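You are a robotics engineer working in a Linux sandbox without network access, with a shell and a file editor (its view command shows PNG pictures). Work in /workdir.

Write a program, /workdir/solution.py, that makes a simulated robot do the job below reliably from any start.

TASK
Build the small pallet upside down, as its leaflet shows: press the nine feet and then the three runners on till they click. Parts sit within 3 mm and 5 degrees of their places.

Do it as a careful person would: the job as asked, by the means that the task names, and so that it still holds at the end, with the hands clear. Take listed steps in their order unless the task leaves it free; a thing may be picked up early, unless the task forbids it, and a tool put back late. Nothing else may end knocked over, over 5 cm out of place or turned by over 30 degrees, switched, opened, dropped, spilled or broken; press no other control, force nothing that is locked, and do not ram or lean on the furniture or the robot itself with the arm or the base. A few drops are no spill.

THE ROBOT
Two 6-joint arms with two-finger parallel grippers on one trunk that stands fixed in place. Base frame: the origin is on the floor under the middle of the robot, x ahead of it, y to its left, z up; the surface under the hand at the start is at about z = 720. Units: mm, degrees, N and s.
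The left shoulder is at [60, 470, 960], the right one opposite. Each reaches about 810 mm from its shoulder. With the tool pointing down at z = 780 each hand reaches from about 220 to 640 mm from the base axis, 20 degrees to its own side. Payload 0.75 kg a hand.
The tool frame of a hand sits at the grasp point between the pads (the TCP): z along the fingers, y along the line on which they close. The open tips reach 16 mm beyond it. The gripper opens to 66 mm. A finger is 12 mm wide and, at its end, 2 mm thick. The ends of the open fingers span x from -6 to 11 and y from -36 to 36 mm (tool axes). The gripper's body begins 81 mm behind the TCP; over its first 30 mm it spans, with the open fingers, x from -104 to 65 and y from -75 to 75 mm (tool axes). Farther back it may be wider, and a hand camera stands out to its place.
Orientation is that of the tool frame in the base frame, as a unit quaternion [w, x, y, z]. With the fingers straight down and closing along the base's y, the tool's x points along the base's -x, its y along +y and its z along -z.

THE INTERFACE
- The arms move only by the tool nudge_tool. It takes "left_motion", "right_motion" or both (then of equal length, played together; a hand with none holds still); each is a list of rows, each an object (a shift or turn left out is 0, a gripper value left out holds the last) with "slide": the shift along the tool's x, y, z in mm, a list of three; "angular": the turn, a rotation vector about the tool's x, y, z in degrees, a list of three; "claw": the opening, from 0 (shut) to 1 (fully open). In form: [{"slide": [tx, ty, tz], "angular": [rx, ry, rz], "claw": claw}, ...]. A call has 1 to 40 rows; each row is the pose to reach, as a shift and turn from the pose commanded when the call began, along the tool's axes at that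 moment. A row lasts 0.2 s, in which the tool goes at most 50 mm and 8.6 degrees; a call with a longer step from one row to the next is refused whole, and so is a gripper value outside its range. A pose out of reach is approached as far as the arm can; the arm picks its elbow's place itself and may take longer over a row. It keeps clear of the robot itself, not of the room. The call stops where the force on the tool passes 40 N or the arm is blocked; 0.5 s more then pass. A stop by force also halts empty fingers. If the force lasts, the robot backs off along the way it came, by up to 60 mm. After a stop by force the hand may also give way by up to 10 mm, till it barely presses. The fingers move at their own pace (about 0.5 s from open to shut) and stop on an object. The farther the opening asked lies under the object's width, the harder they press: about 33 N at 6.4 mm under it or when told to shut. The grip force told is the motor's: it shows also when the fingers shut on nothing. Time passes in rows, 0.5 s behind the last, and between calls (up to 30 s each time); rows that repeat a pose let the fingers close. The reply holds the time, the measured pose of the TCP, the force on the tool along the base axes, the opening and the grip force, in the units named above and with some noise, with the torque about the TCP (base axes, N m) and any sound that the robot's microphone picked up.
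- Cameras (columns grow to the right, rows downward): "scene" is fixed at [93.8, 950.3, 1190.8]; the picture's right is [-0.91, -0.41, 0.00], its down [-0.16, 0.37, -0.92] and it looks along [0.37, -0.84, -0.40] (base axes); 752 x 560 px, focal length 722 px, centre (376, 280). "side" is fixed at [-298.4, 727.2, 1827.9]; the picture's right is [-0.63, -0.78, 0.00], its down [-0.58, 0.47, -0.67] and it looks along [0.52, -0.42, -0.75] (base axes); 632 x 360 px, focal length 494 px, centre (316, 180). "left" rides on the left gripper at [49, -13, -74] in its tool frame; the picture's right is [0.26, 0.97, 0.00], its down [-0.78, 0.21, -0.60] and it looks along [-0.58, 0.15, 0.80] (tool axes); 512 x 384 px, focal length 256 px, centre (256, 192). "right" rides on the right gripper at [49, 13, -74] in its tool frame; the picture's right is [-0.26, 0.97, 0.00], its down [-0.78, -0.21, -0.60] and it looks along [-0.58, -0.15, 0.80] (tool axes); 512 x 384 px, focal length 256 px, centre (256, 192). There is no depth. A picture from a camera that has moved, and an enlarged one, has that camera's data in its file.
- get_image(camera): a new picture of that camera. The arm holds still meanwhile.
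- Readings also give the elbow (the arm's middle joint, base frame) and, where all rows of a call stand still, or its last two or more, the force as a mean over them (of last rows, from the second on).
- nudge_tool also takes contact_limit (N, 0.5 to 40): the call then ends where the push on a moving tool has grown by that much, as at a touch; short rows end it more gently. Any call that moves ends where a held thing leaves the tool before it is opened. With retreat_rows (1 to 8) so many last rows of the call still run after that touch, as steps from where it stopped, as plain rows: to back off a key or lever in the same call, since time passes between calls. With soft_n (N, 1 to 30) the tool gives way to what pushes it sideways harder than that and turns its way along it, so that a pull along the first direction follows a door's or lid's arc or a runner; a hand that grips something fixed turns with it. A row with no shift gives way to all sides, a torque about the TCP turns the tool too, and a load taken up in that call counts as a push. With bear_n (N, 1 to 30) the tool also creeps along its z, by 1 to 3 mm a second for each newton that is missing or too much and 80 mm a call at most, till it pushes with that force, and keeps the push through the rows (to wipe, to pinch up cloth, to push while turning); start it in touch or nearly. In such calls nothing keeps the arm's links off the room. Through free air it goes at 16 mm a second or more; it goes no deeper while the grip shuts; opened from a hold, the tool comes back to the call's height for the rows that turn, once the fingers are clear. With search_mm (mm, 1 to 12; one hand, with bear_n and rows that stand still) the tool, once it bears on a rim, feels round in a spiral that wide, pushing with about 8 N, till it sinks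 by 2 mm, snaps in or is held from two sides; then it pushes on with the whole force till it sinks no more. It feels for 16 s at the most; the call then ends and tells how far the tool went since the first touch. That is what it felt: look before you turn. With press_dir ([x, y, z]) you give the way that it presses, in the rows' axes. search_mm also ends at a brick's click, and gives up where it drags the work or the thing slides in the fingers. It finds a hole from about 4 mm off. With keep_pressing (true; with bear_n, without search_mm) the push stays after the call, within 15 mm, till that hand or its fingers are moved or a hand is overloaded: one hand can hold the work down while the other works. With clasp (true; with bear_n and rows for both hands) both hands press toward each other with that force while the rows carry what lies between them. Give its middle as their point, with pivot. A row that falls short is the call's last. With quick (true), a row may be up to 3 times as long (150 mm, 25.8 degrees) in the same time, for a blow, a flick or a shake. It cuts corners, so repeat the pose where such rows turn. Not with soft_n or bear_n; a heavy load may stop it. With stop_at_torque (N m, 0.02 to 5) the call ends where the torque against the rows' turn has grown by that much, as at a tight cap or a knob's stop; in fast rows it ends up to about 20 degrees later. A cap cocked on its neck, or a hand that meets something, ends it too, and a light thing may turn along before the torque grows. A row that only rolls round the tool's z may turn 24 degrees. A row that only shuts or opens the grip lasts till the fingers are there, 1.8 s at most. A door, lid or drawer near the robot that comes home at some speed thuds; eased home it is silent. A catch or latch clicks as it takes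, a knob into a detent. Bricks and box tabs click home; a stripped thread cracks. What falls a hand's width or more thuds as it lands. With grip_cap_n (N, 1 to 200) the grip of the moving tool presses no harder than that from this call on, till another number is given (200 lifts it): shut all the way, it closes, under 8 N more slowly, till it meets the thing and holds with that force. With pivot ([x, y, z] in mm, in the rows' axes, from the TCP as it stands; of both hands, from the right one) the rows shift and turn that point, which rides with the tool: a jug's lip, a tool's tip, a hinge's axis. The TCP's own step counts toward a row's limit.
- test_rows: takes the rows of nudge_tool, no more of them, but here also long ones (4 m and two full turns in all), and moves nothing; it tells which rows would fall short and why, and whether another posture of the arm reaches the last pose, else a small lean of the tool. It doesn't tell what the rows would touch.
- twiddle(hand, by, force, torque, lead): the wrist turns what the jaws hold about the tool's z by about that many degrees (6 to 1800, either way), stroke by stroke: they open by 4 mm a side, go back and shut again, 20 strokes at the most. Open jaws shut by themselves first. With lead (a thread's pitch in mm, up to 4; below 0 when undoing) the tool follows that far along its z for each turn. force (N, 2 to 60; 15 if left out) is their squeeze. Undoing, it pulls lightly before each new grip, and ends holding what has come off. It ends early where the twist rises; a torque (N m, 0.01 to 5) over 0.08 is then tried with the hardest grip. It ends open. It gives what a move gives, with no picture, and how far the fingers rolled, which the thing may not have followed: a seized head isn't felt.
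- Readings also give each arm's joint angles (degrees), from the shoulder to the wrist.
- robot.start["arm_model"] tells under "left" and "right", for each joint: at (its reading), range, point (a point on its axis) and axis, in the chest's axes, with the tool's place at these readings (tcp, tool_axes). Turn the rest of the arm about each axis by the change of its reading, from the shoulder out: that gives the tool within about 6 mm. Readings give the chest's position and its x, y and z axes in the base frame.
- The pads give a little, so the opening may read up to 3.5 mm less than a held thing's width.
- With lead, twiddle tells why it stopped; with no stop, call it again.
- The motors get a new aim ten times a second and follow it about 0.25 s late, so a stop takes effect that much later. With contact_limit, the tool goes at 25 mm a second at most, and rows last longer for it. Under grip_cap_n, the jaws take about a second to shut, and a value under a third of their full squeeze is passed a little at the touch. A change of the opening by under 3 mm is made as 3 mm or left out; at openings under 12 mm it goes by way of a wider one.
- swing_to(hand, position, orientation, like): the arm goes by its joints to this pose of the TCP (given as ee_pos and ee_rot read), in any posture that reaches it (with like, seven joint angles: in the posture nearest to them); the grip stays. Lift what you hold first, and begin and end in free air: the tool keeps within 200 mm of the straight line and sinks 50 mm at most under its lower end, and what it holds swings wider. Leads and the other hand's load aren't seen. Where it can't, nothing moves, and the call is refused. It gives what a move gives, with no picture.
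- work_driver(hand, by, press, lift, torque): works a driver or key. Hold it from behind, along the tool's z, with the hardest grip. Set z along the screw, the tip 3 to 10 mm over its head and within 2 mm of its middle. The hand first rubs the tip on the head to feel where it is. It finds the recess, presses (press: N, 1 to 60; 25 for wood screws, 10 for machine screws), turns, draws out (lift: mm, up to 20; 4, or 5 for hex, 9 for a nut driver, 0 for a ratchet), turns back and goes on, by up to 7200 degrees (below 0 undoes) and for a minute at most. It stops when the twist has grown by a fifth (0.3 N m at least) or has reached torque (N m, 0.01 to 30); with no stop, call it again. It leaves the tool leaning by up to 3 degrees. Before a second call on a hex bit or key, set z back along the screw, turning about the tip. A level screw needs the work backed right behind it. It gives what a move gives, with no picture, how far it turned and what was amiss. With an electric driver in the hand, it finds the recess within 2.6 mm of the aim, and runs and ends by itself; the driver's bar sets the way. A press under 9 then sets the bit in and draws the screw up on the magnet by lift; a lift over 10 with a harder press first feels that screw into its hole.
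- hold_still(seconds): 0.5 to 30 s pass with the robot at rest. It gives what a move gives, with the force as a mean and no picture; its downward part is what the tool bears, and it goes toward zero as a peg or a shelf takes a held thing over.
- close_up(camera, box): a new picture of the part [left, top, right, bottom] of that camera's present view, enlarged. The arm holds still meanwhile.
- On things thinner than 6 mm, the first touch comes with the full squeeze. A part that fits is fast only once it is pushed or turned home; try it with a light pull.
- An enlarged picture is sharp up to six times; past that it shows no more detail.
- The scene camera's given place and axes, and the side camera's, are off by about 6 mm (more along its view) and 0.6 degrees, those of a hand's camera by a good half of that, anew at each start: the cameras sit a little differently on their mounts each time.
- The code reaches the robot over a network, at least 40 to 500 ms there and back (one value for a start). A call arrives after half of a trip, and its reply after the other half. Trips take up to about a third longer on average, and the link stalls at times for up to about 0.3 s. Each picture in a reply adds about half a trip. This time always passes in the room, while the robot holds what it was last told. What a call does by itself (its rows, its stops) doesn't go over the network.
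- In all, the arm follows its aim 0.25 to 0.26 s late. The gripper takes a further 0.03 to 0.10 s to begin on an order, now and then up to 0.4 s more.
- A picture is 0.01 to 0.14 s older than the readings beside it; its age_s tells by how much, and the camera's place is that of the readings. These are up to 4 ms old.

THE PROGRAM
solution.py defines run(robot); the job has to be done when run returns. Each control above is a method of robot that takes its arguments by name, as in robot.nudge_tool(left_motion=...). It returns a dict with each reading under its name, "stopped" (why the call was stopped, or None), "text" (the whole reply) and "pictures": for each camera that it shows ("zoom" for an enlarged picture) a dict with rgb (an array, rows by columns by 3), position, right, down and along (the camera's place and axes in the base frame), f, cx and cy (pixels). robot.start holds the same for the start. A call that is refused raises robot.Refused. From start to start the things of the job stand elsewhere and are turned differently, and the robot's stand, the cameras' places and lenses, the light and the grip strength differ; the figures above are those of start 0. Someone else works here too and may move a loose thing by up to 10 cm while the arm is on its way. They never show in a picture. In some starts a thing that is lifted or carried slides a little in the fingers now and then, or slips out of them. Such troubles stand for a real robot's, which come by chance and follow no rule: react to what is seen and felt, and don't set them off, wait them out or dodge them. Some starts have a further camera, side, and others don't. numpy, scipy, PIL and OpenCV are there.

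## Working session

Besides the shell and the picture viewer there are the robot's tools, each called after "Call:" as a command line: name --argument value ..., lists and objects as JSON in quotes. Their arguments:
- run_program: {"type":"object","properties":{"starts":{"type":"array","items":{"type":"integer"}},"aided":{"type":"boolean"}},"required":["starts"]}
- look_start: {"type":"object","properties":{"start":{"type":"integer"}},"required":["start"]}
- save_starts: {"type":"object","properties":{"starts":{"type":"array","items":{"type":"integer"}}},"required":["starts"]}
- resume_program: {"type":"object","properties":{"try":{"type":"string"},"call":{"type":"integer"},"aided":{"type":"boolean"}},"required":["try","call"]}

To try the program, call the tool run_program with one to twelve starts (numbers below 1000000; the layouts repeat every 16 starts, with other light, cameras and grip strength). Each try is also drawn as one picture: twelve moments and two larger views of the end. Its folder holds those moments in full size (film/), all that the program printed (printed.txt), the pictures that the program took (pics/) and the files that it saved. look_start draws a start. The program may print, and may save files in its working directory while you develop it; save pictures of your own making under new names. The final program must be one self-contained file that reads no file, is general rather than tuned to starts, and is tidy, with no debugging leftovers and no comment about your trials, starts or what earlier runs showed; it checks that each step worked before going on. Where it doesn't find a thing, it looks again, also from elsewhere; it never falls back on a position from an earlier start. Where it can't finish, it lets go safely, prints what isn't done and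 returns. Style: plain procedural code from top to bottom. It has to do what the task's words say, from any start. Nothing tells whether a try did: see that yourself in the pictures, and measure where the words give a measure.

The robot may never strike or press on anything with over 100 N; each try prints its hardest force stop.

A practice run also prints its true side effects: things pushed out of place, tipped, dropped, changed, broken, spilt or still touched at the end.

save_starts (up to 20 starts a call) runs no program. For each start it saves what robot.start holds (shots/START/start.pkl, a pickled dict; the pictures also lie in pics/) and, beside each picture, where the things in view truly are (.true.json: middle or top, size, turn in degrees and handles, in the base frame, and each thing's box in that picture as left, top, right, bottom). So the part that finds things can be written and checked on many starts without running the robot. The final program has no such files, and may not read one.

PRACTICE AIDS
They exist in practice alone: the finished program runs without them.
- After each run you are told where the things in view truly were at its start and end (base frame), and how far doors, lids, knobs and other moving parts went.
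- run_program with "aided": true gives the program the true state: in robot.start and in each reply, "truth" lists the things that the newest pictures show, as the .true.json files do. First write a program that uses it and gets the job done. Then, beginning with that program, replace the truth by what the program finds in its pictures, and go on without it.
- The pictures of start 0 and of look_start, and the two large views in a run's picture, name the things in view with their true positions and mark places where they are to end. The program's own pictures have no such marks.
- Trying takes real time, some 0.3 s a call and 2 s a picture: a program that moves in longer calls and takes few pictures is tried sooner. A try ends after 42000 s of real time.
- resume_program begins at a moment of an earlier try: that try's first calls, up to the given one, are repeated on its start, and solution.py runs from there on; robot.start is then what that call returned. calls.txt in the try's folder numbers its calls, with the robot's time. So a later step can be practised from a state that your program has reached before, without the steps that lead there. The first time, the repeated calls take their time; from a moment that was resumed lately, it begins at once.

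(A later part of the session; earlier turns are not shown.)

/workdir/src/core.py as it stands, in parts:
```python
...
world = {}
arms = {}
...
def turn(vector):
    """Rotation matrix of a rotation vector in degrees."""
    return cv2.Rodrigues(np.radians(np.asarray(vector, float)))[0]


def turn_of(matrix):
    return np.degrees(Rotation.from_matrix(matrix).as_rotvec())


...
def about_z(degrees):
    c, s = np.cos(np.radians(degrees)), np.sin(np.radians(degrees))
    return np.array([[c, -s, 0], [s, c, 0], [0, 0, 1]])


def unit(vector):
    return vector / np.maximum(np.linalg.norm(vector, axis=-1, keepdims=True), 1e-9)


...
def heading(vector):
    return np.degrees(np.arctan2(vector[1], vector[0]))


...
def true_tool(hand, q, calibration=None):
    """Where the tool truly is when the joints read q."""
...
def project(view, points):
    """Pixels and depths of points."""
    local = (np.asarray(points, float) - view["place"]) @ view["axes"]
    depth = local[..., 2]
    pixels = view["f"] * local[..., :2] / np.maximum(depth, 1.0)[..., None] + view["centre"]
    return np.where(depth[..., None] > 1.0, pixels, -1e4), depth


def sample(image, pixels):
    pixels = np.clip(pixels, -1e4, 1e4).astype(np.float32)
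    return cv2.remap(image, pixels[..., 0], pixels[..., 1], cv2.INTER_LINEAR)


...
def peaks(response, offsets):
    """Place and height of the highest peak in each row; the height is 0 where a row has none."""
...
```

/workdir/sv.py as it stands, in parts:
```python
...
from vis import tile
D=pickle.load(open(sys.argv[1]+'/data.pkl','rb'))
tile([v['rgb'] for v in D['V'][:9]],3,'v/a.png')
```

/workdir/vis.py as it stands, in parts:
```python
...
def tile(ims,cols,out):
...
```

Call:
run_program --starts '[0,4,5,6,7,9,10,11,14,15]' --aided true

```text
start 0: the program ran to its end; ended at 126 s after 71 calls; force stops 0; side effects: none; picture: runs/011_start0/film.png
truly, at the start (base frame, mm): pallet deck middle [406.0, 80.0, 733.0], turned -90.0 degrees; pallet foot middle [342.0, 496.0, 756.0], turned -90.0 degrees; pallet foot middle [342.0, 420.0, 756.0], turned -90.0 degrees; pallet foot middle [342.0, 344.0, 756.0], turned -90.0 degrees; pallet foot middle [430.0, 496.0, 756.0], turned -90.0 degrees; pallet foot middle [430.0, 420.0, 756.0], turned -90.0 degrees; pallet foot middle [430.0, 344.0, 756.0], turned -90.0 degrees; pallet foot middle [518.0, 496.0, 756.0], turned -90.0 degrees; pallet foot middle [518.0, 420.0, 756.0], turned -90.0 degrees; pallet foot middle [623.0, 448.0, 743.0], turned 154.0 degrees; pallet runner middle [451.0, -205.0, 737.0], turned -90.0 degrees; pallet runner middle [451.0, -283.0, 737.0], turned -90.0 degrees; pallet runner middle [451.0, -361.0, 737.0], turned -90.0 degrees; foot tray middle [430.0, 420.0, 725.0], turned -90.0 degrees; runner tray middle [451.0, -283.0, 724.0], turned -90.0 degrees; pallet leaflet middle [738.0, 166.0, 853.0], turned -85.0 degrees
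truly, at the end (base frame, mm): pallet deck middle [406.0, 80.0, 733.0], turned -90.0 degrees; pallet foot middle [342.0, 496.0, 756.0], turned -90.0 degrees; pallet foot middle [342.0, 420.0, 756.0], turned -90.0 degrees; pallet foot middle [342.0, 344.0, 756.0], turned -90.0 degrees; pallet foot middle [430.0, 496.0, 756.0], turned -90.0 degrees; pallet foot middle [430.0, 420.0, 756.0], turned -90.0 degrees; pallet foot middle [430.0, 344.0, 756.0], turned -90.0 degrees; pallet foot middle [518.0, 496.0, 756.0], turned -90.0 degrees; pallet foot middle [518.0, 420.0, 756.0], turned -90.0 degrees; pallet foot middle [623.0, 448.0, 743.0], turned 154.0 degrees; pallet runner middle [451.0, -205.0, 737.0], turned -90.0 degrees; pallet runner middle [451.0, -283.0, 737.0], turned -90.0 degrees; pallet runner middle [451.0, -361.0, 737.0], turned -90.0 degrees; runner tray middle [451.0, -283.0, 724.0], turned -90.0 degrees; foot tray middle [430.0, 420.0, 725.0], turned -90.0 degrees; left full carton flap middle [534.0, -605.0, 1122.0], turned to 243.0 degrees (shut 0.0, open 190.0)
truly, parts that move: left full carton flap turns from 0 (shut) to 190 (open) degrees: 243 at the start, 243 to 243 on the way, 243 at the end; barcode reader clear key slides from 0 (shut) to 2 (open) mm: -0 at the start, -0 to -0 on the way, -0 at the end
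left 1.0
right 0.9

start 4: the program ran to its end; ended at 113 s after 71 calls; force stops 0; side effects: none; picture: runs/011_start4/film.png
truly, at the start (base frame, mm): pallet deck middle [446.0, 75.0, 733.0], turned -88.0 degrees; pallet foot middle [342.0, 496.0, 756.0], turned -90.0 degrees; pallet foot middle [342.0, 420.0, 756.0], turned -90.0 degrees; pallet foot middle [342.0, 344.0, 756.0], turned -90.0 degrees; pallet foot middle [430.0, 496.0, 756.0], turned -90.0 degrees; pallet foot middle [430.0, 420.0, 756.0], turned -90.0 degrees; pallet foot middle [430.0, 344.0, 756.0], turned -90.0 degrees; pallet foot middle [518.0, 496.0, 756.0], turned -90.0 degrees; pallet foot middle [518.0, 420.0, 756.0], turned -90.0 degrees; pallet foot middle [628.0, 337.0, 743.0], turned -54.0 degrees; pallet runner middle [448.0, -208.0, 737.0], turned -80.0 degrees; pallet runner middle [463.0, -284.0, 737.0], turned -80.0 degrees; pallet runner middle [477.0, -361.0, 737.0], turned -80.0 degrees; foot tray middle [430.0, 420.0, 725.0], turned -90.0 degrees; runner tray middle [463.0, -284.0, 724.0], turned -80.0 degrees; barcode reader clear key middle [316.0, 738.0, 763.0], slid to -0.0 (shut 0.0, open 2.0)
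truly, at the end (base frame, mm): pallet deck middle [446.0, 75.0, 733.0], turned -88.0 degrees; pallet foot middle [342.0, 496.0, 756.0], turned -90.0 degrees; pallet foot middle [342.0, 420.0, 756.0], turned -90.0 degrees; pallet foot middle [342.0, 344.0, 756.0], turned -90.0 degrees; pallet foot middle [430.0, 496.0, 756.0], turned -90.0 degrees; pallet foot middle [430.0, 420.0, 756.0], turned -90.0 degrees; pallet foot middle [430.0, 344.0, 756.0], turned -90.0 degrees; pallet foot middle [518.0, 496.0, 756.0], turned -90.0 degrees; pallet foot middle [518.0, 420.0, 756.0], turned -90.0 degrees; pallet foot middle [628.0, 337.0, 743.0], turned -54.0 degrees; pallet runner middle [448.0, -208.0, 737.0], turned -80.0 degrees; pallet runner middle [463.0, -284.0, 737.0], turned -80.0 degrees; pallet runner middle [477.0, -361.0, 737.0], turned -80.0 degrees; runner tray middle [463.0, -284.0, 724.0], turned -80.0 degrees; foot tray middle [430.0, 420.0, 725.0], turned -90.0 degrees; left full carton flap middle [534.0, -605.0, 1122.0], turned to 243.0 degrees (shut 0.0, open 190.0)
truly, parts that move: barcode reader clear key slides from 0 (shut) to 2 (open) mm: -0 at the start, -0 to -0 on the way, -0 at the end; left full carton flap turns from 0 (shut) to 190 (open) degrees: 243 at the start, 243 to 243 on the way, 243 at the end
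left 0.8
right 0.8

start 5: the program ran to its end; ended at 100 s after 71 calls; force stops 0; side effects: none; picture: runs/011_start5/film.png
truly, at the start (base frame, mm): pallet deck middle [445.0, 80.0, 733.0], turned -90.0 degrees; pallet foot middle [331.0, 511.0, 756.0], turned -91.0 degrees; pallet foot middle [330.0, 435.0, 756.0], turned -91.0 degrees; pallet foot middle [328.0, 359.0, 756.0], turned -91.0 degrees; pallet foot middle [419.0, 509.0, 756.0], turned -91.0 degrees; pallet foot middle [418.0, 433.0, 756.0], turned -91.0 degrees; pallet foot middle [416.0, 357.0, 756.0], turned -91.0 degrees; pallet foot middle [516.0, 476.0, 747.0], turned -101.0 degrees; pallet foot middle [506.0, 431.0, 756.0], turned -91.0 degrees; pallet foot middle [600.0, 364.0, 743.0], turned -63.0 degrees; pallet runner middle [425.0, -202.0, 737.0], turned -91.0 degrees; pallet runner middle [423.0, -280.0, 737.0], turned -91.0 degrees; pallet runner middle [421.0, -358.0, 737.0], turned -91.0 degrees; foot tray middle [418.0, 433.0, 725.0], turned -91.0 degrees; runner tray middle [423.0, -280.0, 724.0], turned -91.0 degrees; pallet leaflet middle [740.0, 114.0, 853.0], turned -89.0 degrees
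truly, at the end (base frame, mm): pallet deck middle [445.0, 80.0, 733.0], turned -90.0 degrees; pallet foot middle [331.0, 511.0, 756.0], turned -91.0 degrees; pallet foot middle [330.0, 435.0, 756.0], turned -91.0 degrees; pallet foot middle [328.0, 359.0, 756.0], turned -91.0 degrees; pallet foot middle [419.0, 509.0, 756.0], turned -91.0 degrees; pallet foot middle [418.0, 433.0, 756.0], turned -91.0 degrees; pallet foot middle [416.0, 357.0, 756.0], turned -91.0 degrees; pallet foot middle [516.0, 476.0, 747.0], turned -101.0 degrees; pallet foot middle [506.0, 431.0, 756.0], turned -91.0 degrees; pallet foot middle [600.0, 364.0, 743.0], turned -63.0 degrees; pallet runner middle [425.0, -202.0, 737.0], turned -91.0 degrees; pallet runner middle [423.0, -280.0, 737.0], turned -91.0 degrees; pallet runner middle [421.0, -358.0, 737.0], turned -91.0 degrees; runner tray middle [423.0, -280.0, 724.0], turned -91.0 degrees; foot tray middle [418.0, 433.0, 725.0], turned -91.0 degrees; left full carton flap middle [534.0, -605.0, 1122.0], turned to 243.0 degrees (shut 0.0, open 190.0)
truly, parts that move: left full carton flap turns from 0 (shut) to 190 (open) degrees: 243 at the start, 243 to 243 on the way, 243 at the end; barcode reader clear key slides from 0 (shut) to 2 (open) mm: -0 at the start, -0 to -0 on the way, -0 at the end
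left 0.8
right 0.9

start 6: the program ran to its end; ended at 114 s after 71 calls; force stops 0; side effects: none; picture: runs/011_start6/film.png
truly, at the start (base frame, mm): pallet deck middle [476.0, 26.0, 733.0], turned -93.0 degrees; pallet foot middle [358.0, 459.0, 756.0], turned -94.0 degrees; pallet foot middle [354.0, 383.0, 756.0], turned -94.0 degrees; pallet foot middle [349.0, 307.0, 756.0], turned -94.0 degrees; pallet foot middle [446.0, 454.0, 756.0], turned -94.0 degrees; pallet foot middle [441.0, 378.0, 756.0], turned -94.0 degrees; pallet foot middle [437.0, 302.0, 756.0], turned -94.0 degrees; pallet foot middle [534.0, 448.0, 756.0], turned -94.0 degrees; pallet foot middle [529.0, 372.0, 756.0], turned -94.0 degrees; pallet foot middle [650.0, 332.0, 743.0], turned -21.0 degrees; pallet runner middle [426.0, -256.0, 737.0], turned -89.0 degrees; pallet runner middle [428.0, -334.0, 737.0], turned -89.0 degrees; pallet runner middle [430.0, -411.0, 737.0], turned -89.0 degrees; foot tray middle [441.0, 378.0, 725.0], turned -94.0 degrees; pallet leaflet middle [750.0, 60.0, 853.0], turned -90.0 degrees; runner tray middle [428.0, -334.0, 724.0], turned -89.0 degrees
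truly, at the end (base frame, mm): pallet deck middle [476.0, 26.0, 733.0], turned -93.0 degrees; pallet foot middle [358.0, 459.0, 756.0], turned -94.0 degrees; pallet foot middle [354.0, 383.0, 756.0], turned -94.0 degrees; pallet foot middle [349.0, 307.0, 756.0], turned -94.0 degrees; pallet foot middle [446.0, 454.0, 756.0], turned -94.0 degrees; pallet foot middle [441.0, 378.0, 756.0], turned -94.0 degrees; pallet foot middle [437.0, 302.0, 756.0], turned -94.0 degrees; pallet foot middle [534.0, 448.0, 756.0], turned -94.0 degrees; pallet foot middle [529.0, 372.0, 756.0], turned -94.0 degrees; pallet foot middle [650.0, 332.0, 743.0], turned -21.0 degrees; pallet runner middle [426.0, -256.0, 737.0], turned -89.0 degrees; pallet runner middle [428.0, -334.0, 737.0], turned -89.0 degrees; pallet runner middle [430.0, -411.0, 737.0], turned -89.0 degrees; runner tray middle [428.0, -334.0, 724.0], turned -89.0 degrees; foot tray middle [441.0, 378.0, 725.0], turned -94.0 degrees; left full carton flap middle [534.0, -655.0, 1122.0], turned to 243.0 degrees (shut 0.0, open 190.0)
truly, parts that move: left full carton flap turns from 0 (shut) to 190 (open) degrees: 243 at the start, 243 to 243 on the way, 243 at the end; barcode reader clear key slides from 0 (shut) to 2 (open) mm: -0 at the start, -0 to -0 on the way, -0 at the end
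left 1.2
right 0.8

start 7: the program ran to its end; ended at 125 s after 71 calls; force stops 0; side effects: none; picture: runs/011_start7/film.png
truly, at the start (base frame, mm): pallet deck middle [489.0, 76.0, 733.0], turned -92.0 degrees; pallet foot middle [392.0, 496.0, 756.0], turned -90.0 degrees; pallet foot middle [392.0, 420.0, 756.0], turned -90.0 degrees; pallet foot middle [392.0, 344.0, 756.0], turned -90.0 degrees; pallet foot middle [309.0, 534.0, 743.0], turned 152.0 degrees; pallet foot middle [480.0, 420.0, 756.0], turned -90.0 degrees; pallet foot middle [480.0, 344.0, 756.0], turned -90.0 degrees; pallet foot middle [568.0, 496.0, 756.0], turned -90.0 degrees; pallet foot middle [568.0, 420.0, 756.0], turned -90.0 degrees; pallet foot middle [650.0, 377.0, 743.0], turned -91.0 degrees; pallet runner middle [487.0, -200.0, 737.0], turned -88.0 degrees; pallet runner middle [490.0, -278.0, 737.0], turned -88.0 degrees; pallet runner middle [492.0, -356.0, 737.0], turned -88.0 degrees; foot tray middle [480.0, 420.0, 725.0], turned -90.0 degrees; runner tray middle [490.0, -278.0, 724.0], turned -88.0 degrees
truly, at the end (base frame, mm): pallet deck middle [489.0, 76.0, 733.0], turned -92.0 degrees; pallet foot middle [392.0, 496.0, 756.0], turned -90.0 degrees; pallet foot middle [392.0, 420.0, 756.0], turned -90.0 degrees; pallet foot middle [392.0, 344.0, 756.0], turned -90.0 degrees; pallet foot middle [309.0, 534.0, 743.0], turned 152.0 degrees; pallet foot middle [480.0, 420.0, 756.0], turned -90.0 degrees; pallet foot middle [480.0, 344.0, 756.0], turned -90.0 degrees; pallet foot middle [568.0, 496.0, 756.0], turned -90.0 degrees; pallet foot middle [568.0, 420.0, 756.0], turned -90.0 degrees; pallet foot middle [650.0, 377.0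, 743.0], turned -91.0 degrees; pallet runner middle [487.0, -200.0, 737.0], turned -88.0 degrees; pallet runner middle [490.0, -278.0, 737.0], turned -88.0 degrees; pallet runner middle [492.0, -356.0, 737.0], turned -88.0 degrees; runner tray middle [490.0, -278.0, 724.0], turned -88.0 degrees; foot tray middle [480.0, 420.0, 725.0], turned -90.0 degrees; left full carton flap middle [584.0, -605.0, 1122.0], turned to 243.0 degrees (shut 0.0, open 190.0)
truly, parts that move: left full carton flap turns from 0 (shut) to 190 (open) degrees: 243 at the start, 243 to 243 on the way, 243 at the end; barcode reader clear key slides from 0 (shut) to 2 (open) mm: -0 at the start, -0 to -0 on the way, -0 at the end
left 1.3
right 0.8

start 9: the program ran to its end; ended at 117 s after 71 calls; force stops 0; side effects: none; picture: runs/011_start9/film.png
truly, at the start (base frame, mm): pallet deck middle [482.0, 125.0, 733.0], turned -89.0 degrees; pallet foot middle [392.0, 546.0, 756.0], turned -90.0 degrees; pallet foot middle [392.0, 470.0, 756.0], turned -90.0 degrees; pallet foot middle [392.0, 394.0, 756.0], turned -90.0 degrees; pallet foot middle [480.0, 546.0, 756.0], turned -90.0 degrees; pallet foot middle [480.0, 470.0, 756.0], turned -90.0 degrees; pallet foot middle [480.0, 394.0, 756.0], turned -90.0 degrees; pallet foot middle [568.0, 546.0, 756.0], turned -90.0 degrees; pallet foot middle [568.0, 470.0, 756.0], turned -90.0 degrees; pallet foot middle [658.0, 453.0, 743.0], turned 137.0 degrees; pallet runner middle [459.0, -148.0, 737.0], turned -86.0 degrees; pallet runner middle [465.0, -226.0, 737.0], turned -86.0 degrees; pallet runner middle [471.0, -304.0, 737.0], turned -86.0 degrees; foot tray middle [480.0, 470.0, 725.0], turned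 -90.0 degrees; runner tray middle [465.0, -226.0, 724.0], turned -86.0 degrees
truly, at the end (base frame, mm): pallet deck middle [482.0, 125.0, 733.0], turned -89.0 degrees; pallet foot middle [392.0, 546.0, 756.0], turned -90.0 degrees; pallet foot middle [392.0, 470.0, 756.0], turned -90.0 degrees; pallet foot middle [392.0, 394.0, 756.0], turned -90.0 degrees; pallet foot middle [480.0, 546.0, 756.0], turned -90.0 degrees; pallet foot middle [480.0, 470.0, 756.0], turned -90.0 degrees; pallet foot middle [480.0, 394.0, 756.0], turned -90.0 degrees; pallet foot middle [568.0, 546.0, 756.0], turned -90.0 degrees; pallet foot middle [568.0, 470.0, 756.0], turned -90.0 degrees; pallet foot middle [658.0, 453.0, 743.0], turned 137.0 degrees; pallet runner middle [459.0, -148.0, 737.0], turned -86.0 degrees; pallet runner middle [465.0, -226.0, 737.0], turned -86.0 degrees; pallet runner middle [471.0, -304.0, 737.0], turned -86.0 degrees; runner tray middle [465.0, -226.0, 724.0], turned -86.0 degrees; foot tray middle [480.0, 470.0, 725.0], turned -90.0 degrees; left full carton flap middle [584.0, -555.0, 1122.0], turned to 243.0 degrees (shut 0.0, open 190.0)
truly, parts that move: left full carton flap turns from 0 (shut) to 190 (open) degrees: 243 at the start, 243 to 243 on the way, 243 at the end; barcode reader clear key slides from 0 (shut) to 2 (open) mm: -0 at the start, -0 to -0 on the way, -0 at the end
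left 1.4
right 1.0

start 10: the program ran to its end; ended at 110 s after 71 calls; force stops 0; side effects: none; picture: runs/011_start10/film.png
truly, at the start (base frame, mm): pallet deck middle [514.0, -26.0, 733.0], turned -91.0 degrees; pallet foot middle [442.0, 396.0, 756.0], turned -90.0 degrees; pallet foot middle [442.0, 320.0, 756.0], turned -90.0 degrees; pallet foot middle [442.0, 244.0, 756.0], turned -90.0 degrees; pallet foot middle [530.0, 396.0, 756.0], turned -90.0 degrees; pallet foot middle [530.0, 320.0, 756.0], turned -90.0 degrees; pallet foot middle [530.0, 244.0, 756.0], turned -90.0 degrees; pallet foot middle [618.0, 396.0, 756.0], turned -90.0 degrees; pallet foot middle [618.0, 320.0, 756.0], turned -90.0 degrees; pallet foot middle [727.0, 358.0, 743.0], turned 142.0 degrees; pallet runner middle [556.0, -318.0, 737.0], turned -101.0 degrees; pallet runner middle [541.0, -394.0, 737.0], turned -101.0 degrees; pallet runner middle [526.0, -471.0, 737.0], turned -101.0 degrees; foot tray middle [530.0, 320.0, 725.0], turned -90.0 degrees; barcode reader middle [440.0, 640.0, 742.0], turned -30.0 degrees; runner tray middle [541.0, -394.0, 724.0], turned -101.0 degrees
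truly, at the end (base frame, mm): pallet deck middle [514.0, -26.0, 733.0], turned -91.0 degrees; pallet foot middle [442.0, 396.0, 756.0], turned -90.0 degrees; pallet foot middle [442.0, 320.0, 756.0], turned -90.0 degrees; pallet foot middle [442.0, 244.0, 756.0], turned -90.0 degrees; pallet foot middle [530.0, 396.0, 756.0], turned -90.0 degrees; pallet foot middle [530.0, 320.0, 756.0], turned -90.0 degrees; pallet foot middle [530.0, 244.0, 756.0], turned -90.0 degrees; pallet foot middle [618.0, 396.0, 756.0], turned -90.0 degrees; pallet foot middle [618.0, 320.0, 756.0], turned -90.0 degrees; pallet foot middle [727.0, 358.0, 743.0], turned 142.0 degrees; pallet runner middle [556.0, -318.0, 737.0], turned -101.0 degrees; pallet runner middle [541.0, -394.0, 737.0], turned -101.0 degrees; pallet runner middle [526.0, -471.0, 737.0], turned -101.0 degrees; runner tray middle [541.0, -394.0, 724.0], turned -101.0 degrees; foot tray middle [530.0, 320.0, 725.0], turned -90.0 degrees; barcode reader middle [440.0, 640.0, 742.0], turned -30.0 degrees
truly, parts that move: barcode reader clear key slides from 0 (shut) to 2 (open) mm: -0 at the start, -0 to -0 on the way, -0 at the end
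left 1.2
right 1.0

start 11: the program ran to its end; ended at 126 s after 71 calls; force stops 0; side effects: none; picture: runs/011_start11/film.png
truly, at the start (base frame, mm): pallet deck middle [466.0, -23.0, 733.0], turned -89.0 degrees; pallet foot middle [382.0, 402.0, 756.0], turned -90.0 degrees; pallet foot middle [383.0, 326.0, 756.0], turned -90.0 degrees; pallet foot middle [383.0, 250.0, 756.0], turned -90.0 degrees; pallet foot middle [470.0, 402.0, 756.0], turned -90.0 degrees; pallet foot middle [471.0, 326.0, 756.0], turned -90.0 degrees; pallet foot middle [471.0, 250.0, 756.0], turned -90.0 degrees; pallet foot middle [577.0, 410.0, 747.0], turned -171.0 degrees; pallet foot middle [559.0, 327.0, 756.0], turned -90.0 degrees; pallet foot middle [643.0, 307.0, 743.0], turned 134.0 degrees; pallet runner middle [507.0, -295.0, 737.0], turned -82.0 degrees; pallet runner middle [518.0, -373.0, 737.0], turned -82.0 degrees; pallet runner middle [528.0, -450.0, 737.0], turned -82.0 degrees; foot tray middle [471.0, 326.0, 725.0], turned -90.0 degrees; runner tray middle [518.0, -373.0, 724.0], turned -82.0 degrees
truly, at the end (base frame, mm): pallet deck middle [466.0, -23.0, 733.0], turned -89.0 degrees; pallet foot middle [382.0, 402.0, 756.0], turned -90.0 degrees; pallet foot middle [383.0, 326.0, 756.0], turned -90.0 degrees; pallet foot middle [383.0, 250.0, 756.0], turned -90.0 degrees; pallet foot middle [470.0, 402.0, 756.0], turned -90.0 degrees; pallet foot middle [471.0, 326.0, 756.0], turned -90.0 degrees; pallet foot middle [471.0, 250.0, 756.0], turned -90.0 degrees; pallet foot middle [577.0, 410.0, 747.0], turned -171.0 degrees; pallet foot middle [559.0, 327.0, 756.0], turned -90.0 degrees; pallet foot middle [643.0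, 307.0, 743.0], turned 134.0 degrees; pallet runner middle [507.0, -295.0, 737.0], turned -82.0 degrees; pallet runner middle [518.0, -373.0, 737.0], turned -82.0 degrees; pallet runner middle [528.0, -450.0, 737.0], turned -82.0 degrees; runner tray middle [518.0, -373.0, 724.0], turned -82.0 degrees; foot tray middle [471.0, 326.0, 725.0], turned -90.0 degrees; barcode reader middle [390.0, 640.0, 742.0], turned -30.0 degrees
truly, parts that move: barcode reader clear key slides from 0 (shut) to 2 (open) mm: -0 at the start, -0 to -0 on the way, -0 at the end
left 1.4
right 0.8

start 14: the program ran to its end; ended at 104 s after 71 calls; force stops 0; side effects: none; picture: runs/011_start14/film.png
truly, at the start (base frame, mm): pallet deck middle [445.0, 80.0, 733.0], turned -90.0 degrees; pallet foot middle [341.0, 500.0, 756.0], turned -93.0 degrees; pallet foot middle [338.0, 424.0, 756.0], turned -93.0 degrees; pallet foot middle [334.0, 348.0, 756.0], turned -93.0 degrees; pallet foot middle [429.0, 496.0, 756.0], turned -93.0 degrees; pallet foot middle [426.0, 420.0, 756.0], turned -93.0 degrees; pallet foot middle [422.0, 344.0, 756.0], turned -93.0 degrees; pallet foot middle [517.0, 492.0, 756.0], turned -93.0 degrees; pallet foot middle [514.0, 416.0, 756.0], turned -93.0 degrees; pallet foot middle [607.0, 381.0, 743.0], turned 49.0 degrees; pallet runner middle [408.0, -178.0, 737.0], turned -90.0 degrees; pallet runner middle [408.0, -256.0, 737.0], turned -90.0 degrees; pallet runner middle [408.0, -334.0, 737.0], turned -90.0 degrees; foot tray middle [426.0, 420.0, 725.0], turned -93.0 degrees; runner tray middle [408.0, -256.0, 724.0], turned -90.0 degrees; barcode reader middle [340.0, 740.0, 742.0], turned -30.0 degrees
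truly, at the end (base frame, mm): pallet deck middle [445.0, 80.0, 733.0], turned -90.0 degrees; pallet foot middle [341.0, 500.0, 756.0], turned -93.0 degrees; pallet foot middle [338.0, 424.0, 756.0], turned -93.0 degrees; pallet foot middle [370.0, 357.0, 756.0], turned -87.0 degrees; pallet foot middle [429.0, 496.0, 756.0], turned -93.0 degrees; pallet foot middle [426.0, 420.0, 756.0], turned -93.0 degrees; pallet foot middle [422.0, 344.0, 756.0], turned -93.0 degrees; pallet foot middle [517.0, 492.0, 756.0], turned -93.0 degrees; pallet foot middle [514.0, 416.0, 756.0], turned -93.0 degrees; pallet foot middle [607.0, 381.0, 743.0], turned 49.0 degrees; pallet runner middle [408.0, -178.0, 737.0], turned -90.0 degrees; pallet runner middle [408.0, -256.0, 737.0], turned -90.0 degrees; pallet runner middle [408.0, -334.0, 737.0], turned -90.0 degrees; runner tray middle [408.0, -256.0, 724.0], turned -90.0 degrees; foot tray middle [426.0, 420.0, 725.0], turned -93.0 degrees; left full carton flap middle [534.0, -605.0, 1122.0], turned to 243.0 degrees (shut 0.0, open 190.0)
truly, parts that move: left full carton flap turns from 0 (shut) to 190 (open) degrees: 243 at the start, 243 to 243 on the way, 243 at the end; barcode reader clear key slides from 0 (shut) to 2 (open) mm: -0 at the start, -0 to -0 on the way, -0 at the end
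left 1.0
right 1.0

start 15: the program ran to its end; ended at 136 s after 71 calls; force stops 0; side effects: none; picture: runs/011_start15/film.png
truly, at the start (base frame, mm): pallet deck middle [497.0, 80.0, 733.0], turned -90.0 degrees; pallet foot middle [395.0, 486.0, 756.0], turned -90.0 degrees; pallet foot middle [396.0, 410.0, 756.0], turned -90.0 degrees; pallet foot middle [396.0, 334.0, 756.0], turned -90.0 degrees; pallet foot middle [483.0, 486.0, 756.0], turned -90.0 degrees; pallet foot middle [484.0, 410.0, 756.0], turned -90.0 degrees; pallet foot middle [484.0, 334.0, 756.0], turned -90.0 degrees; pallet foot middle [591.0, 487.0, 749.0], turned -64.0 degrees; pallet foot middle [572.0, 410.0, 756.0], turned -90.0 degrees; pallet foot middle [655.0, 354.0, 743.0], turned 58.0 degrees; pallet runner middle [468.0, -211.0, 737.0], turned -89.0 degrees; pallet runner middle [469.0, -289.0, 737.0], turned -89.0 degrees; pallet runner middle [470.0, -367.0, 737.0], turned -89.0 degrees; runner tray middle [469.0, -289.0, 724.0], turned -89.0 degrees; foot tray middle [484.0, 410.0, 725.0], turned -90.0 degrees
truly, at the end (base frame, mm): pallet deck middle [497.0, 80.0, 733.0], turned -90.0 degrees; pallet foot middle [395.0, 486.0, 756.0], turned -90.0 degrees; pallet foot middle [396.0, 410.0, 756.0], turned -90.0 degrees; pallet foot middle [396.0, 334.0, 756.0], turned -90.0 degrees; pallet foot middle [483.0, 486.0, 756.0], turned -90.0 degrees; pallet foot middle [484.0, 410.0, 756.0], turned -90.0 degrees; pallet foot middle [484.0, 334.0, 756.0], turned -90.0 degrees; pallet foot middle [591.0, 487.0, 749.0], turned -64.0 degrees; pallet foot middle [572.0, 410.0, 756.0], turned -90.0 degrees; pallet foot middle [655.0, 354.0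, 743.0], turned 58.0 degrees; pallet runner middle [468.0, -211.0, 737.0], turned -89.0 degrees; pallet runner middle [469.0, -289.0, 737.0], turned -89.0 degrees; pallet runner middle [470.0, -367.0, 737.0], turned -89.0 degrees; runner tray middle [469.0, -289.0, 724.0], turned -89.0 degrees; foot tray middle [484.0, 410.0, 725.0], turned -90.0 degrees; left full carton flap middle [584.0, -605.0, 1122.0], turned to 243.0 degrees (shut 0.0, open 190.0)
truly, parts that move: left full carton flap turns from 0 (shut) to 190 (open) degrees: 243 at the start, 243 to 243 on the way, 243 at the end; barcode reader clear key slides from 0 (shut) to 2 (open) mm: -0 at the start, -0 to -0 on the way, -0 at the end
left 1.1
right 1.0
```

```bash
cd /workdir && cat > src/see.py <<'E'


# ---------------------------------------------------------------- shapes in pictures

def circle(radius, z, count=28):
    angles = np.linspace(0, 2 * np.pi, count, endpoint=False)
    return np.stack([radius * np.cos(angles), radius * np.sin(angles), np.full(count, z)], 1)


def stadium(radius, z):
    points = circle(radius, z, 40)
    return points + np.outer(np.sign(points[:, 0] + 1e-6), [120.0, 0, 0])


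# A shape is a list of convex pieces. A foot's origin is its middle, a runner's the middle of its top.
FOOT = [np.vstack([circle(12.5, -32), circle(15, -29.5), circle(15, -20)]),
        np.vstack([circle(24.5, -20), circle(24.5, -15.5), circle(22.6, -12)]),
        np.vstack([circle(22.6, -12), circle(21, 18), circle(21, 32)])]
FOOT_HOLE = [circle(15.0, 29.8)]
RUNNER = [np.vstack([stadium(24, 0), stadium(24, -14)])]


def finger_points(width):
    """Corners of the two fingers in the tool's axes."""
    corners = np.array([[x * half, y, z] for x in (-1, 1) for half, y, z in
                        ((6.5, 0, 16), (6.5, 3, 16), (28, 0, -50), (28, 30, -50), (28, 0, -62), (28, 34, -62))])
    return [(corners + [0, width / 2, 0]) * [1, side, 1] for side in (-1, 1)]


def layers(view):
    """A view's darkness and yellowness, and the mask of what the fingers don't hide."""
    if "dark" not in view:
        rgb = cv2.GaussianBlur(view["rgb"], (0, 0), 0.7)
        view["dark"] = -np.log(0.5 * (rgb.max(2) + rgb.mean(2)) + 8)
        view["yellow"] = 3 * np.maximum(rgb[..., :2].min(2) - rgb[..., 2], 0) / (rgb.sum(2) + 40)
        free = np.zeros(rgb.shape[:2], np.uint8)
        free[3:-3, 3:-3] = 1
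        place, axes, _ = true_tool(view["hand"], view["q"])
        for finger in finger_points(view["width"]):
            pixels = project(view, finger @ axes.T + place)[0]
            hull = cv2.convexHull(np.round(pixels).astype(np.int32))
            cv2.fillConvexPoly(free, hull, 0)
            cv2.polylines(free, [hull], True, 0, int(view["f"] / 25))
        view["free"] = free.astype(np.float32)
    return view


def outline(view, shape, place, axes, spacing=3.0):
    """Points about every few mm along a shape's outline in a view, and their outward normals in the picture."""
    rims = []
    for piece in shape:
        points = piece @ axes.T + place
        pixels, depth = project(view, points)
        if depth.min() < 12:
            points, pixels = points[depth >= 12], pixels[depth >= 12]
        if len(points) < 8:
            return np.zeros((0, 3)), np.zeros((0, 2))
        order = cv2.convexHull(pixels.astype(np.float32), returnPoints=False)[:, 0]
        order = np.r_[order, order[0]]
        sides = unit(np.diff(pixels[order], axis=0))
        rims.append((points[order], pixels[order], np.stack([sides[:, 1], -sides[:, 0]], 1)))
    all_points, all_normals = [], []
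    for k, (points, _, normals) in enumerate(rims):
        rays = unit(points[1:] + points[:-1] - 2 * view["place"])
        marks = np.r_[0, np.cumsum(np.linalg.norm(np.cross(np.diff(points, axis=0), rays), axis=1))]
        stations = np.arange(spacing / 2, marks[-1], spacing)
        side = np.searchsorted(marks, stations) - 1
        points = np.stack([np.interp(stations, marks, coordinate) for coordinate in points.T], 1)
        pixels, depth = project(view, points)
        outer = np.ones(len(points), bool)
        for _, corners, outward in rims[:k] + rims[k + 1:]:
            outer &= (pixels @ outward.T - (corners[:-1] * outward).sum(1)).max(1) > -0.1 * view["f"] / depth
        all_points.append(points[outer])
        all_normals.append(normals[side][outer])
    return np.vstack(all_points), np.vstack(all_normals)


def edge_marks(view, shape, place, axes):
    """A shape's outline, and for a foot also the edge of its hole where that faces the camera."""
    points, normals = outline(view, shape, place, axes)
    if shape is FOOT and unit(view["place"] - place - 32 * axes[:, 2]) @ axes[:, 2] > 0.55:
        hole = outline(view, FOOT_HOLE, place, axes)
        points, normals = np.vstack([points, hole[0]]), np.vstack([normals, hole[1]])
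    return points, normals


def edge_scores(views, shape, layer, place, axes, shifts, gap):
    """How well a shape's edges show in the views for each shift, from -1 to 1, and how many of them are in sight."""
    total, count = np.zeros(len(shifts)), np.zeros(len(shifts))
    for view in views:
        points, normals = edge_marks(view, shape, place, axes)
        if len(points):
            pixels, depth = project(view, points + shifts[:, None])
            step = normals * np.maximum(gap * view["f"] / np.maximum(depth, 20), 1.2)[..., None]
            seen = sample(view["free"], pixels) > 0.99
            total += (seen * np.tanh((sample(view[layer], pixels - step) - sample(view[layer], pixels + step)) / 0.2)).sum(1)
            count += seen.sum(1)
    return total / (count + 15), count


def fit_shape(views, shape, layer, place, axes, frame, spread, reaches):
    """The pose near the given one at which a shape's edges match the views; spread is its doubt along frame's axes."""
    frame = np.kron(np.eye(2), frame)
    prior = frame @ np.diag(np.array(spread, float) ** -2) @ frame.T
    first_place, first_axes = place, axes
    for reach in reaches:
        pulls, bodies, misses, heights = [], [], [], []
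        for view in views:
            points, normals = edge_marks(view, shape, place, axes)
            if not len(points):
                continue
            pixels, depth = project(view, points)
            scale = (view["f"] / depth)[:, None]
            offsets = np.linspace(-reach, reach, 21)
            line = pixels[:, None] + normals[:, None] * (offsets * scale)[..., None]
            step = (normals * np.maximum(0.5 * scale, 1.0))[:, None]
            offset, height = peaks(sample(view[layer], line - step) - sample(view[layer], line + step), offsets)
            found = (sample(view["free"], line).min(1) > 0.99) & (height > 0.04)
            local = (points - view["place"]) @ view["axes"]
            pull = np.c_[normals, -(normals * local[:, :2]).sum(1) / depth] @ view["axes"].T
            pulls.append(pull[found])
            bodies.append(points[found] - place)
            misses.append(offset[found])
            heights.append(height[found])
        if not pulls:
            break
        jacobian = np.c_[np.vstack(pulls), np.radians(np.cross(np.vstack(bodies), np.vstack(pulls)))]
        miss, strength = np.concatenate(misses), np.minimum(np.concatenate(heights) / 0.2, 1.0)
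        so_far = np.r_[place - first_place, turn_of(axes @ first_axes.T)]
        step = np.zeros(6)
        for _ in range(5):
            weight = strength / (1 + ((miss - jacobian @ step) / (0.25 * reach + 0.1)) ** 2)
            step = np.linalg.solve(jacobian.T @ (jacobian * weight[:, None]) + prior,
                                   jacobian.T @ (weight * miss) - prior @ so_far)
        place, axes = place + step[:3], turn(step[3:]) @ axes
    score, count = edge_scores(views, shape, layer, place, axes, np.zeros((1, 3)), 1.0)
    return {"place": place, "axes": axes, "score": score[0], "count": count[0]}
E
cat > off.py <<'E'
import pickle,sys,glob,time
exec(open('src/core.py').read()+open('src/see.py').read())
from vis import tile
np.set_printoptions(precision=2,suppress=True,linewidth=170)
RUNS={int(r.split('start')[1]):r for r in sorted(glob.glob('runs/01[01]_start*'))}
def load(s):
    D=pickle.load(open(RUNS[s]+'/data.pkl','rb'));arms.clear();arms.update(D['arms']);world['deck']=D['deck']
    for v in D['V']: v['rgb']=v['rgb'].astype('f4');layers(v)
    return D['V']
def feet_truth(v):
    out=[]
    for t in v['truth']:
        if t['name']=='pallet foot' and all(np.linalg.norm(t['w']-o['w'])>45 for o in out): out.append(t)
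    return out
def draw(v,fits,shape=None,k=1,gamma=.6,mask=False):
    im=(255*(v['rgb']/255.)**gamma).astype('u1')
    if mask: im[...,0]=np.where(v['free']>0,im[...,0],im[...,0]//2+60)
    im=cv2.resize(im,None,fx=k,fy=k,interpolation=cv2.INTER_CUBIC)
    for f in fits:
        p,n=edge_marks(v,shape or FOOT,f['place'],f['axes'])
        for u in project(v,p)[0]:
            if abs(u).max()<2000: cv2.circle(im,tuple(np.round((u+.5)*k-.5).astype(int).tolist()),1 if k>1 else 0,(255,255,0) if not shape else (255,0,0),-1)
    return im
E
cat > t1.py <<'E'
exec(open('off.py').read())
V=load(14);print([(v['name'],[t['centre'] for t in v['truth'] if t['name']=='pallet foot' and t['centre'][0]<400 and t['centre'][1]<380][:1]) for v in V[5:8]])
ims=[]
for s,i in ((12,7),(5,8),(14,6),(7,9)):
    V=load(s);v=V[i]
    if i<9:
        fits=[fit_shape([v],FOOT,'dark',t['w'],np.eye(3),np.eye(3),(10,10,2,.3,.3,.01),(4,3,2,1.5)) for t in feet_truth(v) if t['tilt']==0]
        for f,t in zip(fits,[t for t in feet_truth(v) if t['tilt']==0]):
            if f['count']>30: print(s,f['place']-t['w'],f['score'].round(2),f['count'])
        ims.append(draw(v,fits,k=1.5,mask=True))
    else:
        ts=[t for t in v['truth'] if t['name']=='pallet runner'][:3]
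        fits=[fit_shape([v],RUNNER,'yellow',t['w']+[0,0,13],about_z(t['yaw']+90),np.eye(3),(10,10,2,.3,.3,3),(6,4,2,1.5)) for t in ts]
        for f,t in zip(fits,ts): print(s,f['place']-t['w'],heading(f['axes'][:,0]),f['score'].round(2),f['count'])
        ims.append(draw(v,fits,RUNNER,k=1.5,mask=True))
tile(ims,2,'v/a.png')
E
python3 t1.py
```

```text
[('survey5', [[334.0, 348.0, 756.0]]), ('hover0', [[369.0, 357.0, 756.0]]), ('hover1', [[370.0, 357.0, 756.0]])]
12 [ 0.78 -0.11  1.49] 0.56 64.0
12 [ 0.76 -0.02  1.22] 0.58 89.0
5 [ 0.26 -0.14  1.04] 0.32 89.0
14 [-0.81 -1.78  0.06] 0.15 48.0
14 [-1.24  1.52  1.38] 0.26 92.0
14 [ 0.89  1.11 -0.46] 0.3 50.0
14 [-0.16  1.29 -0.17] 0.07 69.0
14 [-4.98 -2.12 -0.7 ] 0.28 38.0
7 [-3.58  0.06 19.02] 0.9367168301618415 0.87 195.0
7 [-3.68  0.22 15.68] 0.8353842525382628 0.9 199.0
7 [-3.33 -2.21 13.2 ] 0.805792384125364 0.81 128.0
```

View /workdir/v/a.png

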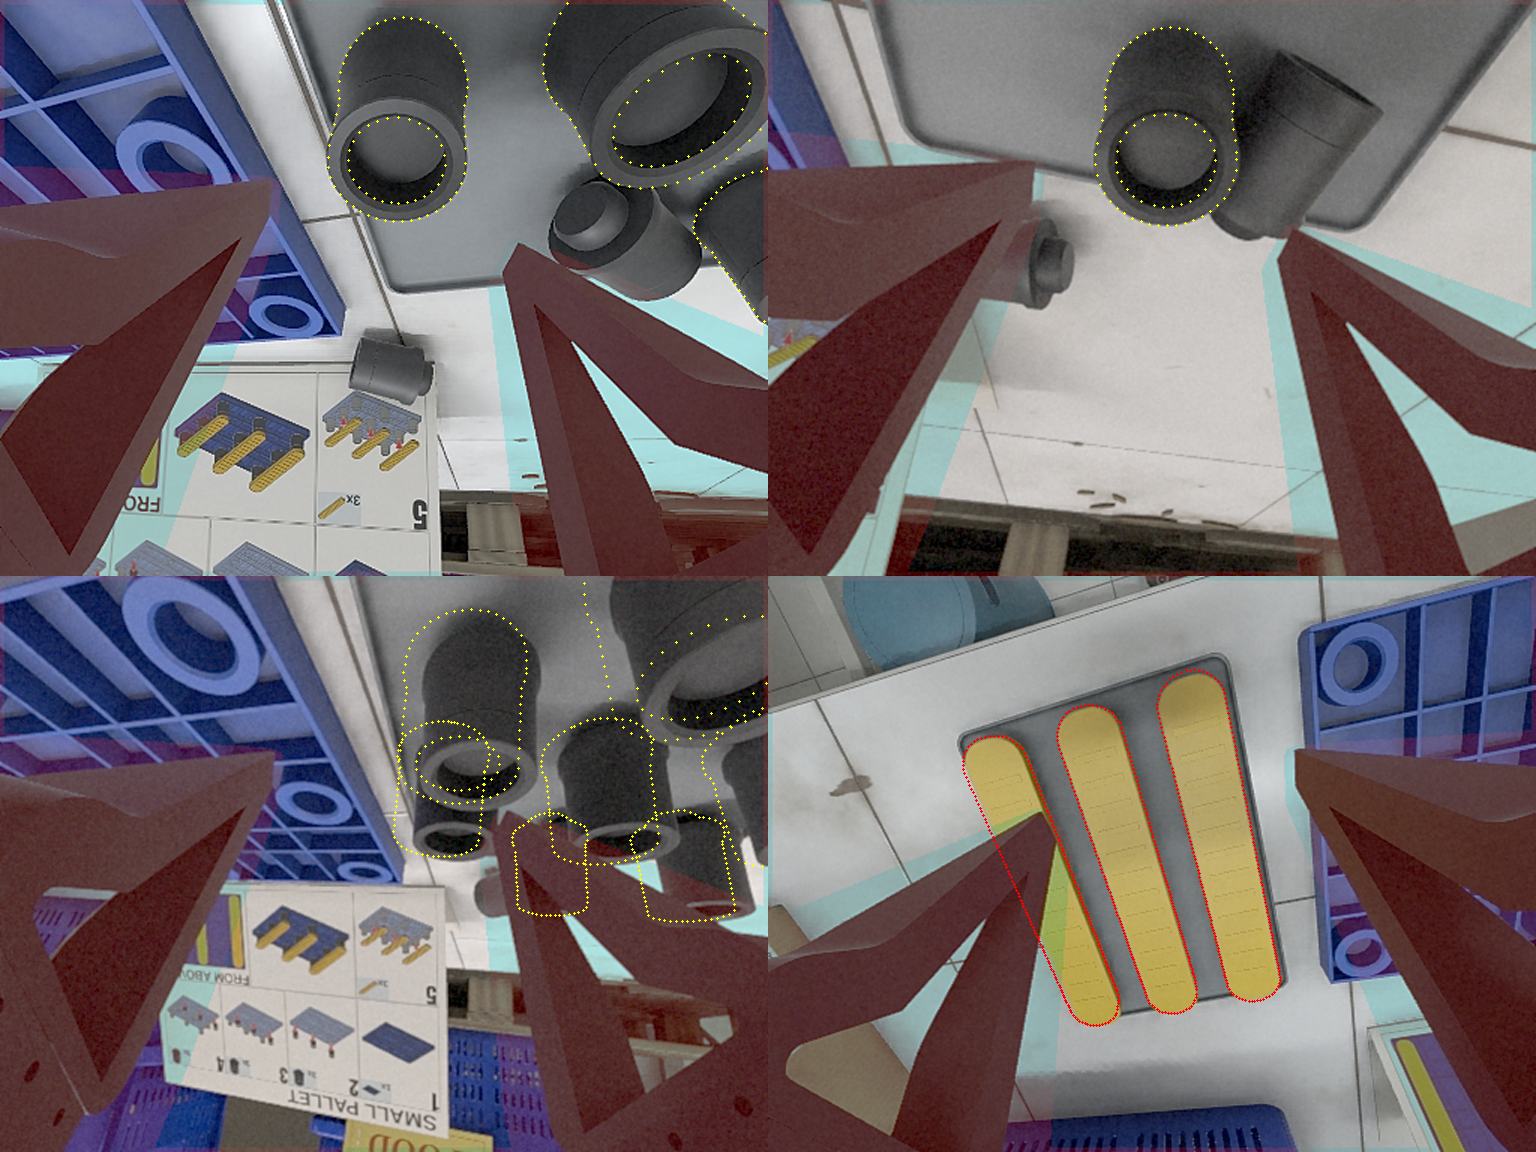

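```bash
cd /workdir && cat > t1.py <<'E'
exec(open('off.py').read())
g=np.array([[x,y,0.] for x in np.arange(-12,12.1,2) for y in np.arange(-12,12.1,2)])
for s in RUNS:
    V=load(s);out=[]
    for v in V[6:9]:
        t=min([t for t in feet_truth(v) if t['tilt']==0],key=lambda t:np.linalg.norm((t['w']-v['tool'][0])[:2]))
        sc,c=edge_scores([v],FOOT,'dark',t['w'],np.eye(3),g,2.)
        f=fit_shape([v],FOOT,'dark',t['w']+g[sc.argmax()],np.eye(3),np.eye(3),(10,10,2,.3,.3,.01),(3,2,1.5))
        out.append(f"{(f['place']-t['w']).round(1)} {f['score']:.2f} q3,4={v['q'][3]:.0f},{v['q'][4]:.0f}")
    ts=[t for t in V[9]['truth'] if t['name']=='pallet runner'][:3]
    fits=[fit_shape(V[9:],RUNNER,'yellow',t['w']+[0,0,13],about_z(t['yaw']+90),np.eye(3),(10,10,2,.3,.3,3),(6,4,2,1.5)) for t in ts]
    print(s,*out,'| R',np.mean([f['place']-t['w']-[0,0,13] for f,t in zip(fits,ts)],0).round(1))
V=load(7);v=V[9];ts=[t for t in v['truth'] if t['name']=='pallet runner'][:3]
a=draw(v,[dict(place=t['w']+[0,0,13],axes=about_z(t['yaw']+90+world['deck'][2]+2)) for t in ts],RUNNER,k=4,gamma=1)[200:1250,450:1450]
tile([a],1,'v/a.png')
E
python3 t1.py
```

```text
1 [ 4.1 -1.  -1. ] 0.41 q3,4=-0,-2 [-2.6 -0.3  1.4] 0.48 q3,4=-2,26 [-2.9  0.3  1.3] 0.59 q3,4=-0,41 | R [-0.  -0.1  3.3]
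12 [ 2.1 -0.1 -0.2] 0.30 q3,4=8,7 [ 0.8 -0.   1.2] 0.58 q3,4=2,37 [ 1.6 -0.1  1.5] 0.49 q3,4=2,50 | R [-1.8 -0.2  5.5]
0 [-3.1  0.7  1.6] 0.28 q3,4=-0,-2 [-1.9  1.2  1.1] 0.61 q3,4=-0,27 [-2.6  1.8  1.2] 0.68 q3,4=1,42 | R [0.3 0.2 3.7]
10 [0.7 1.5 1.5] 0.29 q3,4=-2,7 [ 1.1 -0.3  1.1] 0.58 q3,4=1,40 [ 2.3 -0.9  0.7] 0.43 q3,4=2,54 | R [-2.6  0.3  3.3]
11 [-3.3 -0.2  2. ] 0.34 q3,4=-7,8 [-1.3  0.2  1.3] 0.57 q3,4=-4,38 [-2.   0.8  1.7] 0.47 q3,4=-3,53 | R [ 0.3 -0.5  3.3]
14 [6.8 7.8 0.1] 0.48 q3,4=-11,-3 [0.7 1.3 0.5] 0.46 q3,4=-7,24 [1.2 1.4 0.8] 0.55 q3,4=-5,39 | R [-1.6 -0.5  3.3]
15 [ 1.  -0.7  1.7] 0.23 q3,4=15,2 [2.1 0.1 0.9] 0.56 q3,4=3,33 [ 2.7 -0.4  1.3] 0.54 q3,4=4,49 | R [-4.3  1.   3.9]
4 [-3.8 -1.4  2.1] 0.30 q3,4=8,1 [-1.6 -0.3  1.5] 0.53 q3,4=2,30 [-1.6  0.   1.6] 0.63 q3,4=2,44 | R [-0.5 -1.   3.1]
5 [ 5.8 -1.5 -0.5] 0.45 q3,4=8,0 [0.2 0.1 0.9] 0.53 q3,4=3,29 [ 0.3 -0.2  1. ] 0.32 q3,4=4,43 | R [-0.9  1.4  4.2]
6 [-1.4  0.7  2. ] 0.28 q3,4=7,3 [-0.1  0.4  0.8] 0.60 q3,4=1,32 [1.  0.7 1.2] 0.55 q3,4=2,46 | R [-1.8  0.2  2.9]
7 [2.3 0.8 1.4] 0.26 q3,4=0,4 [1.8 0.4 1.2] 0.60 q3,4=-2,34 [ 2.8 -0.1  1.6] 0.54 q3,4=-2,51 | R [-3.1  0.2  4.2]
9 [ 2.  -0.5  1.2] 0.45 q3,4=4,2 [-1.9  0.1  1.4] 0.61 q3,4=1,32 [-2.9  0.5  1.6] 0.68 q3,4=1,50 | R [ 0.3 -0.2  4.8]
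```

View /workdir/v/a.png

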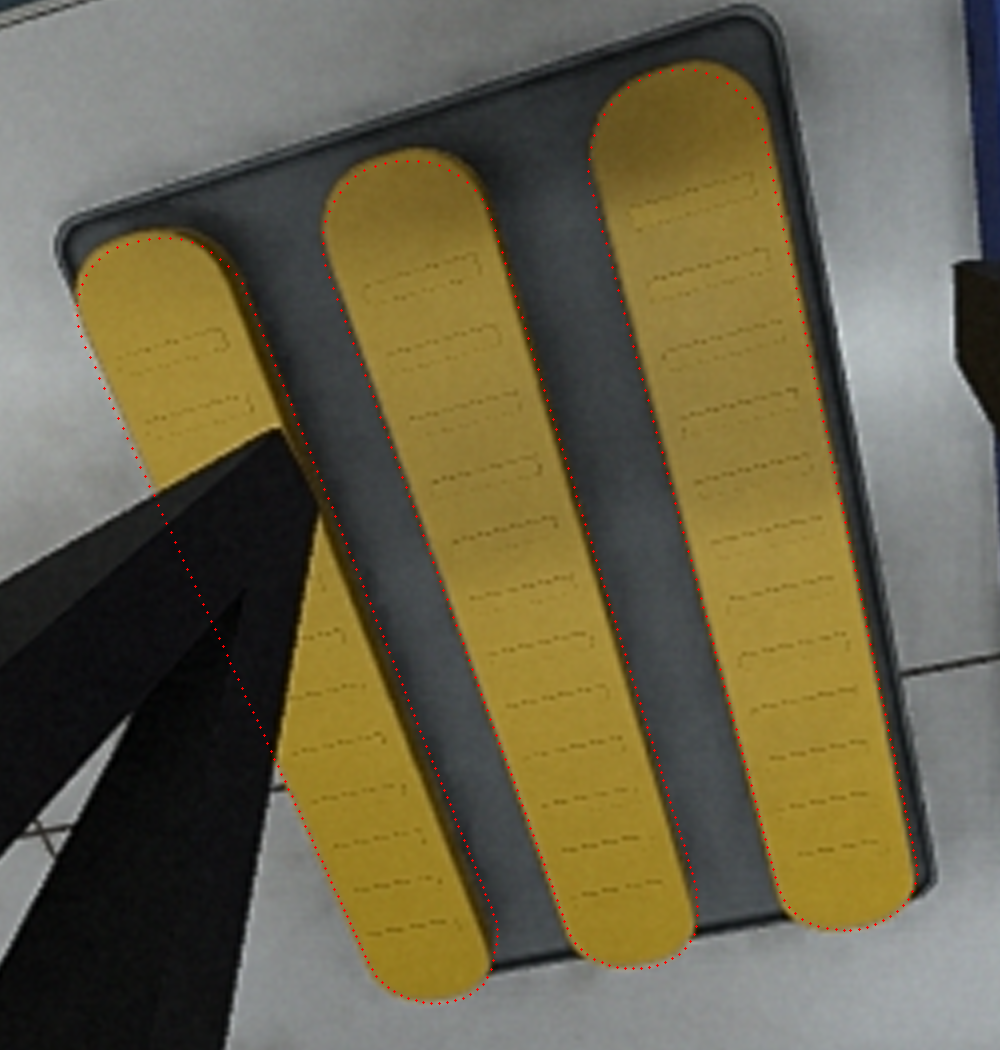

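```bash
cd /workdir && cat > t1.py <<'E'
exec(open('off.py').read())
g=np.array([[x,y,0.] for x in np.arange(-12,12.1,2) for y in np.arange(-12,12.1,2)])
ims=[]
for s in (1,5,9,14,0,7):
    V=load(s);v=V[6]
    t=min([t for t in feet_truth(v) if t['tilt']==0],key=lambda t:np.linalg.norm((t['w']-v['tool'][0])[:2]))
    sc,c=edge_scores([v],FOOT,'dark',t['w'],np.eye(3),g,2.)
    f=fit_shape([v],FOOT,'dark',t['w']+g[sc.argmax()],np.eye(3),np.eye(3),(10,10,2,.3,.3,.01),(3,2,1.5))
    ims.append(draw(v,[f],k=2.5)[:480,500:1000])
tile(ims,3,'v/a.png')
E
python3 t1.py
```

```text
(no output)
```

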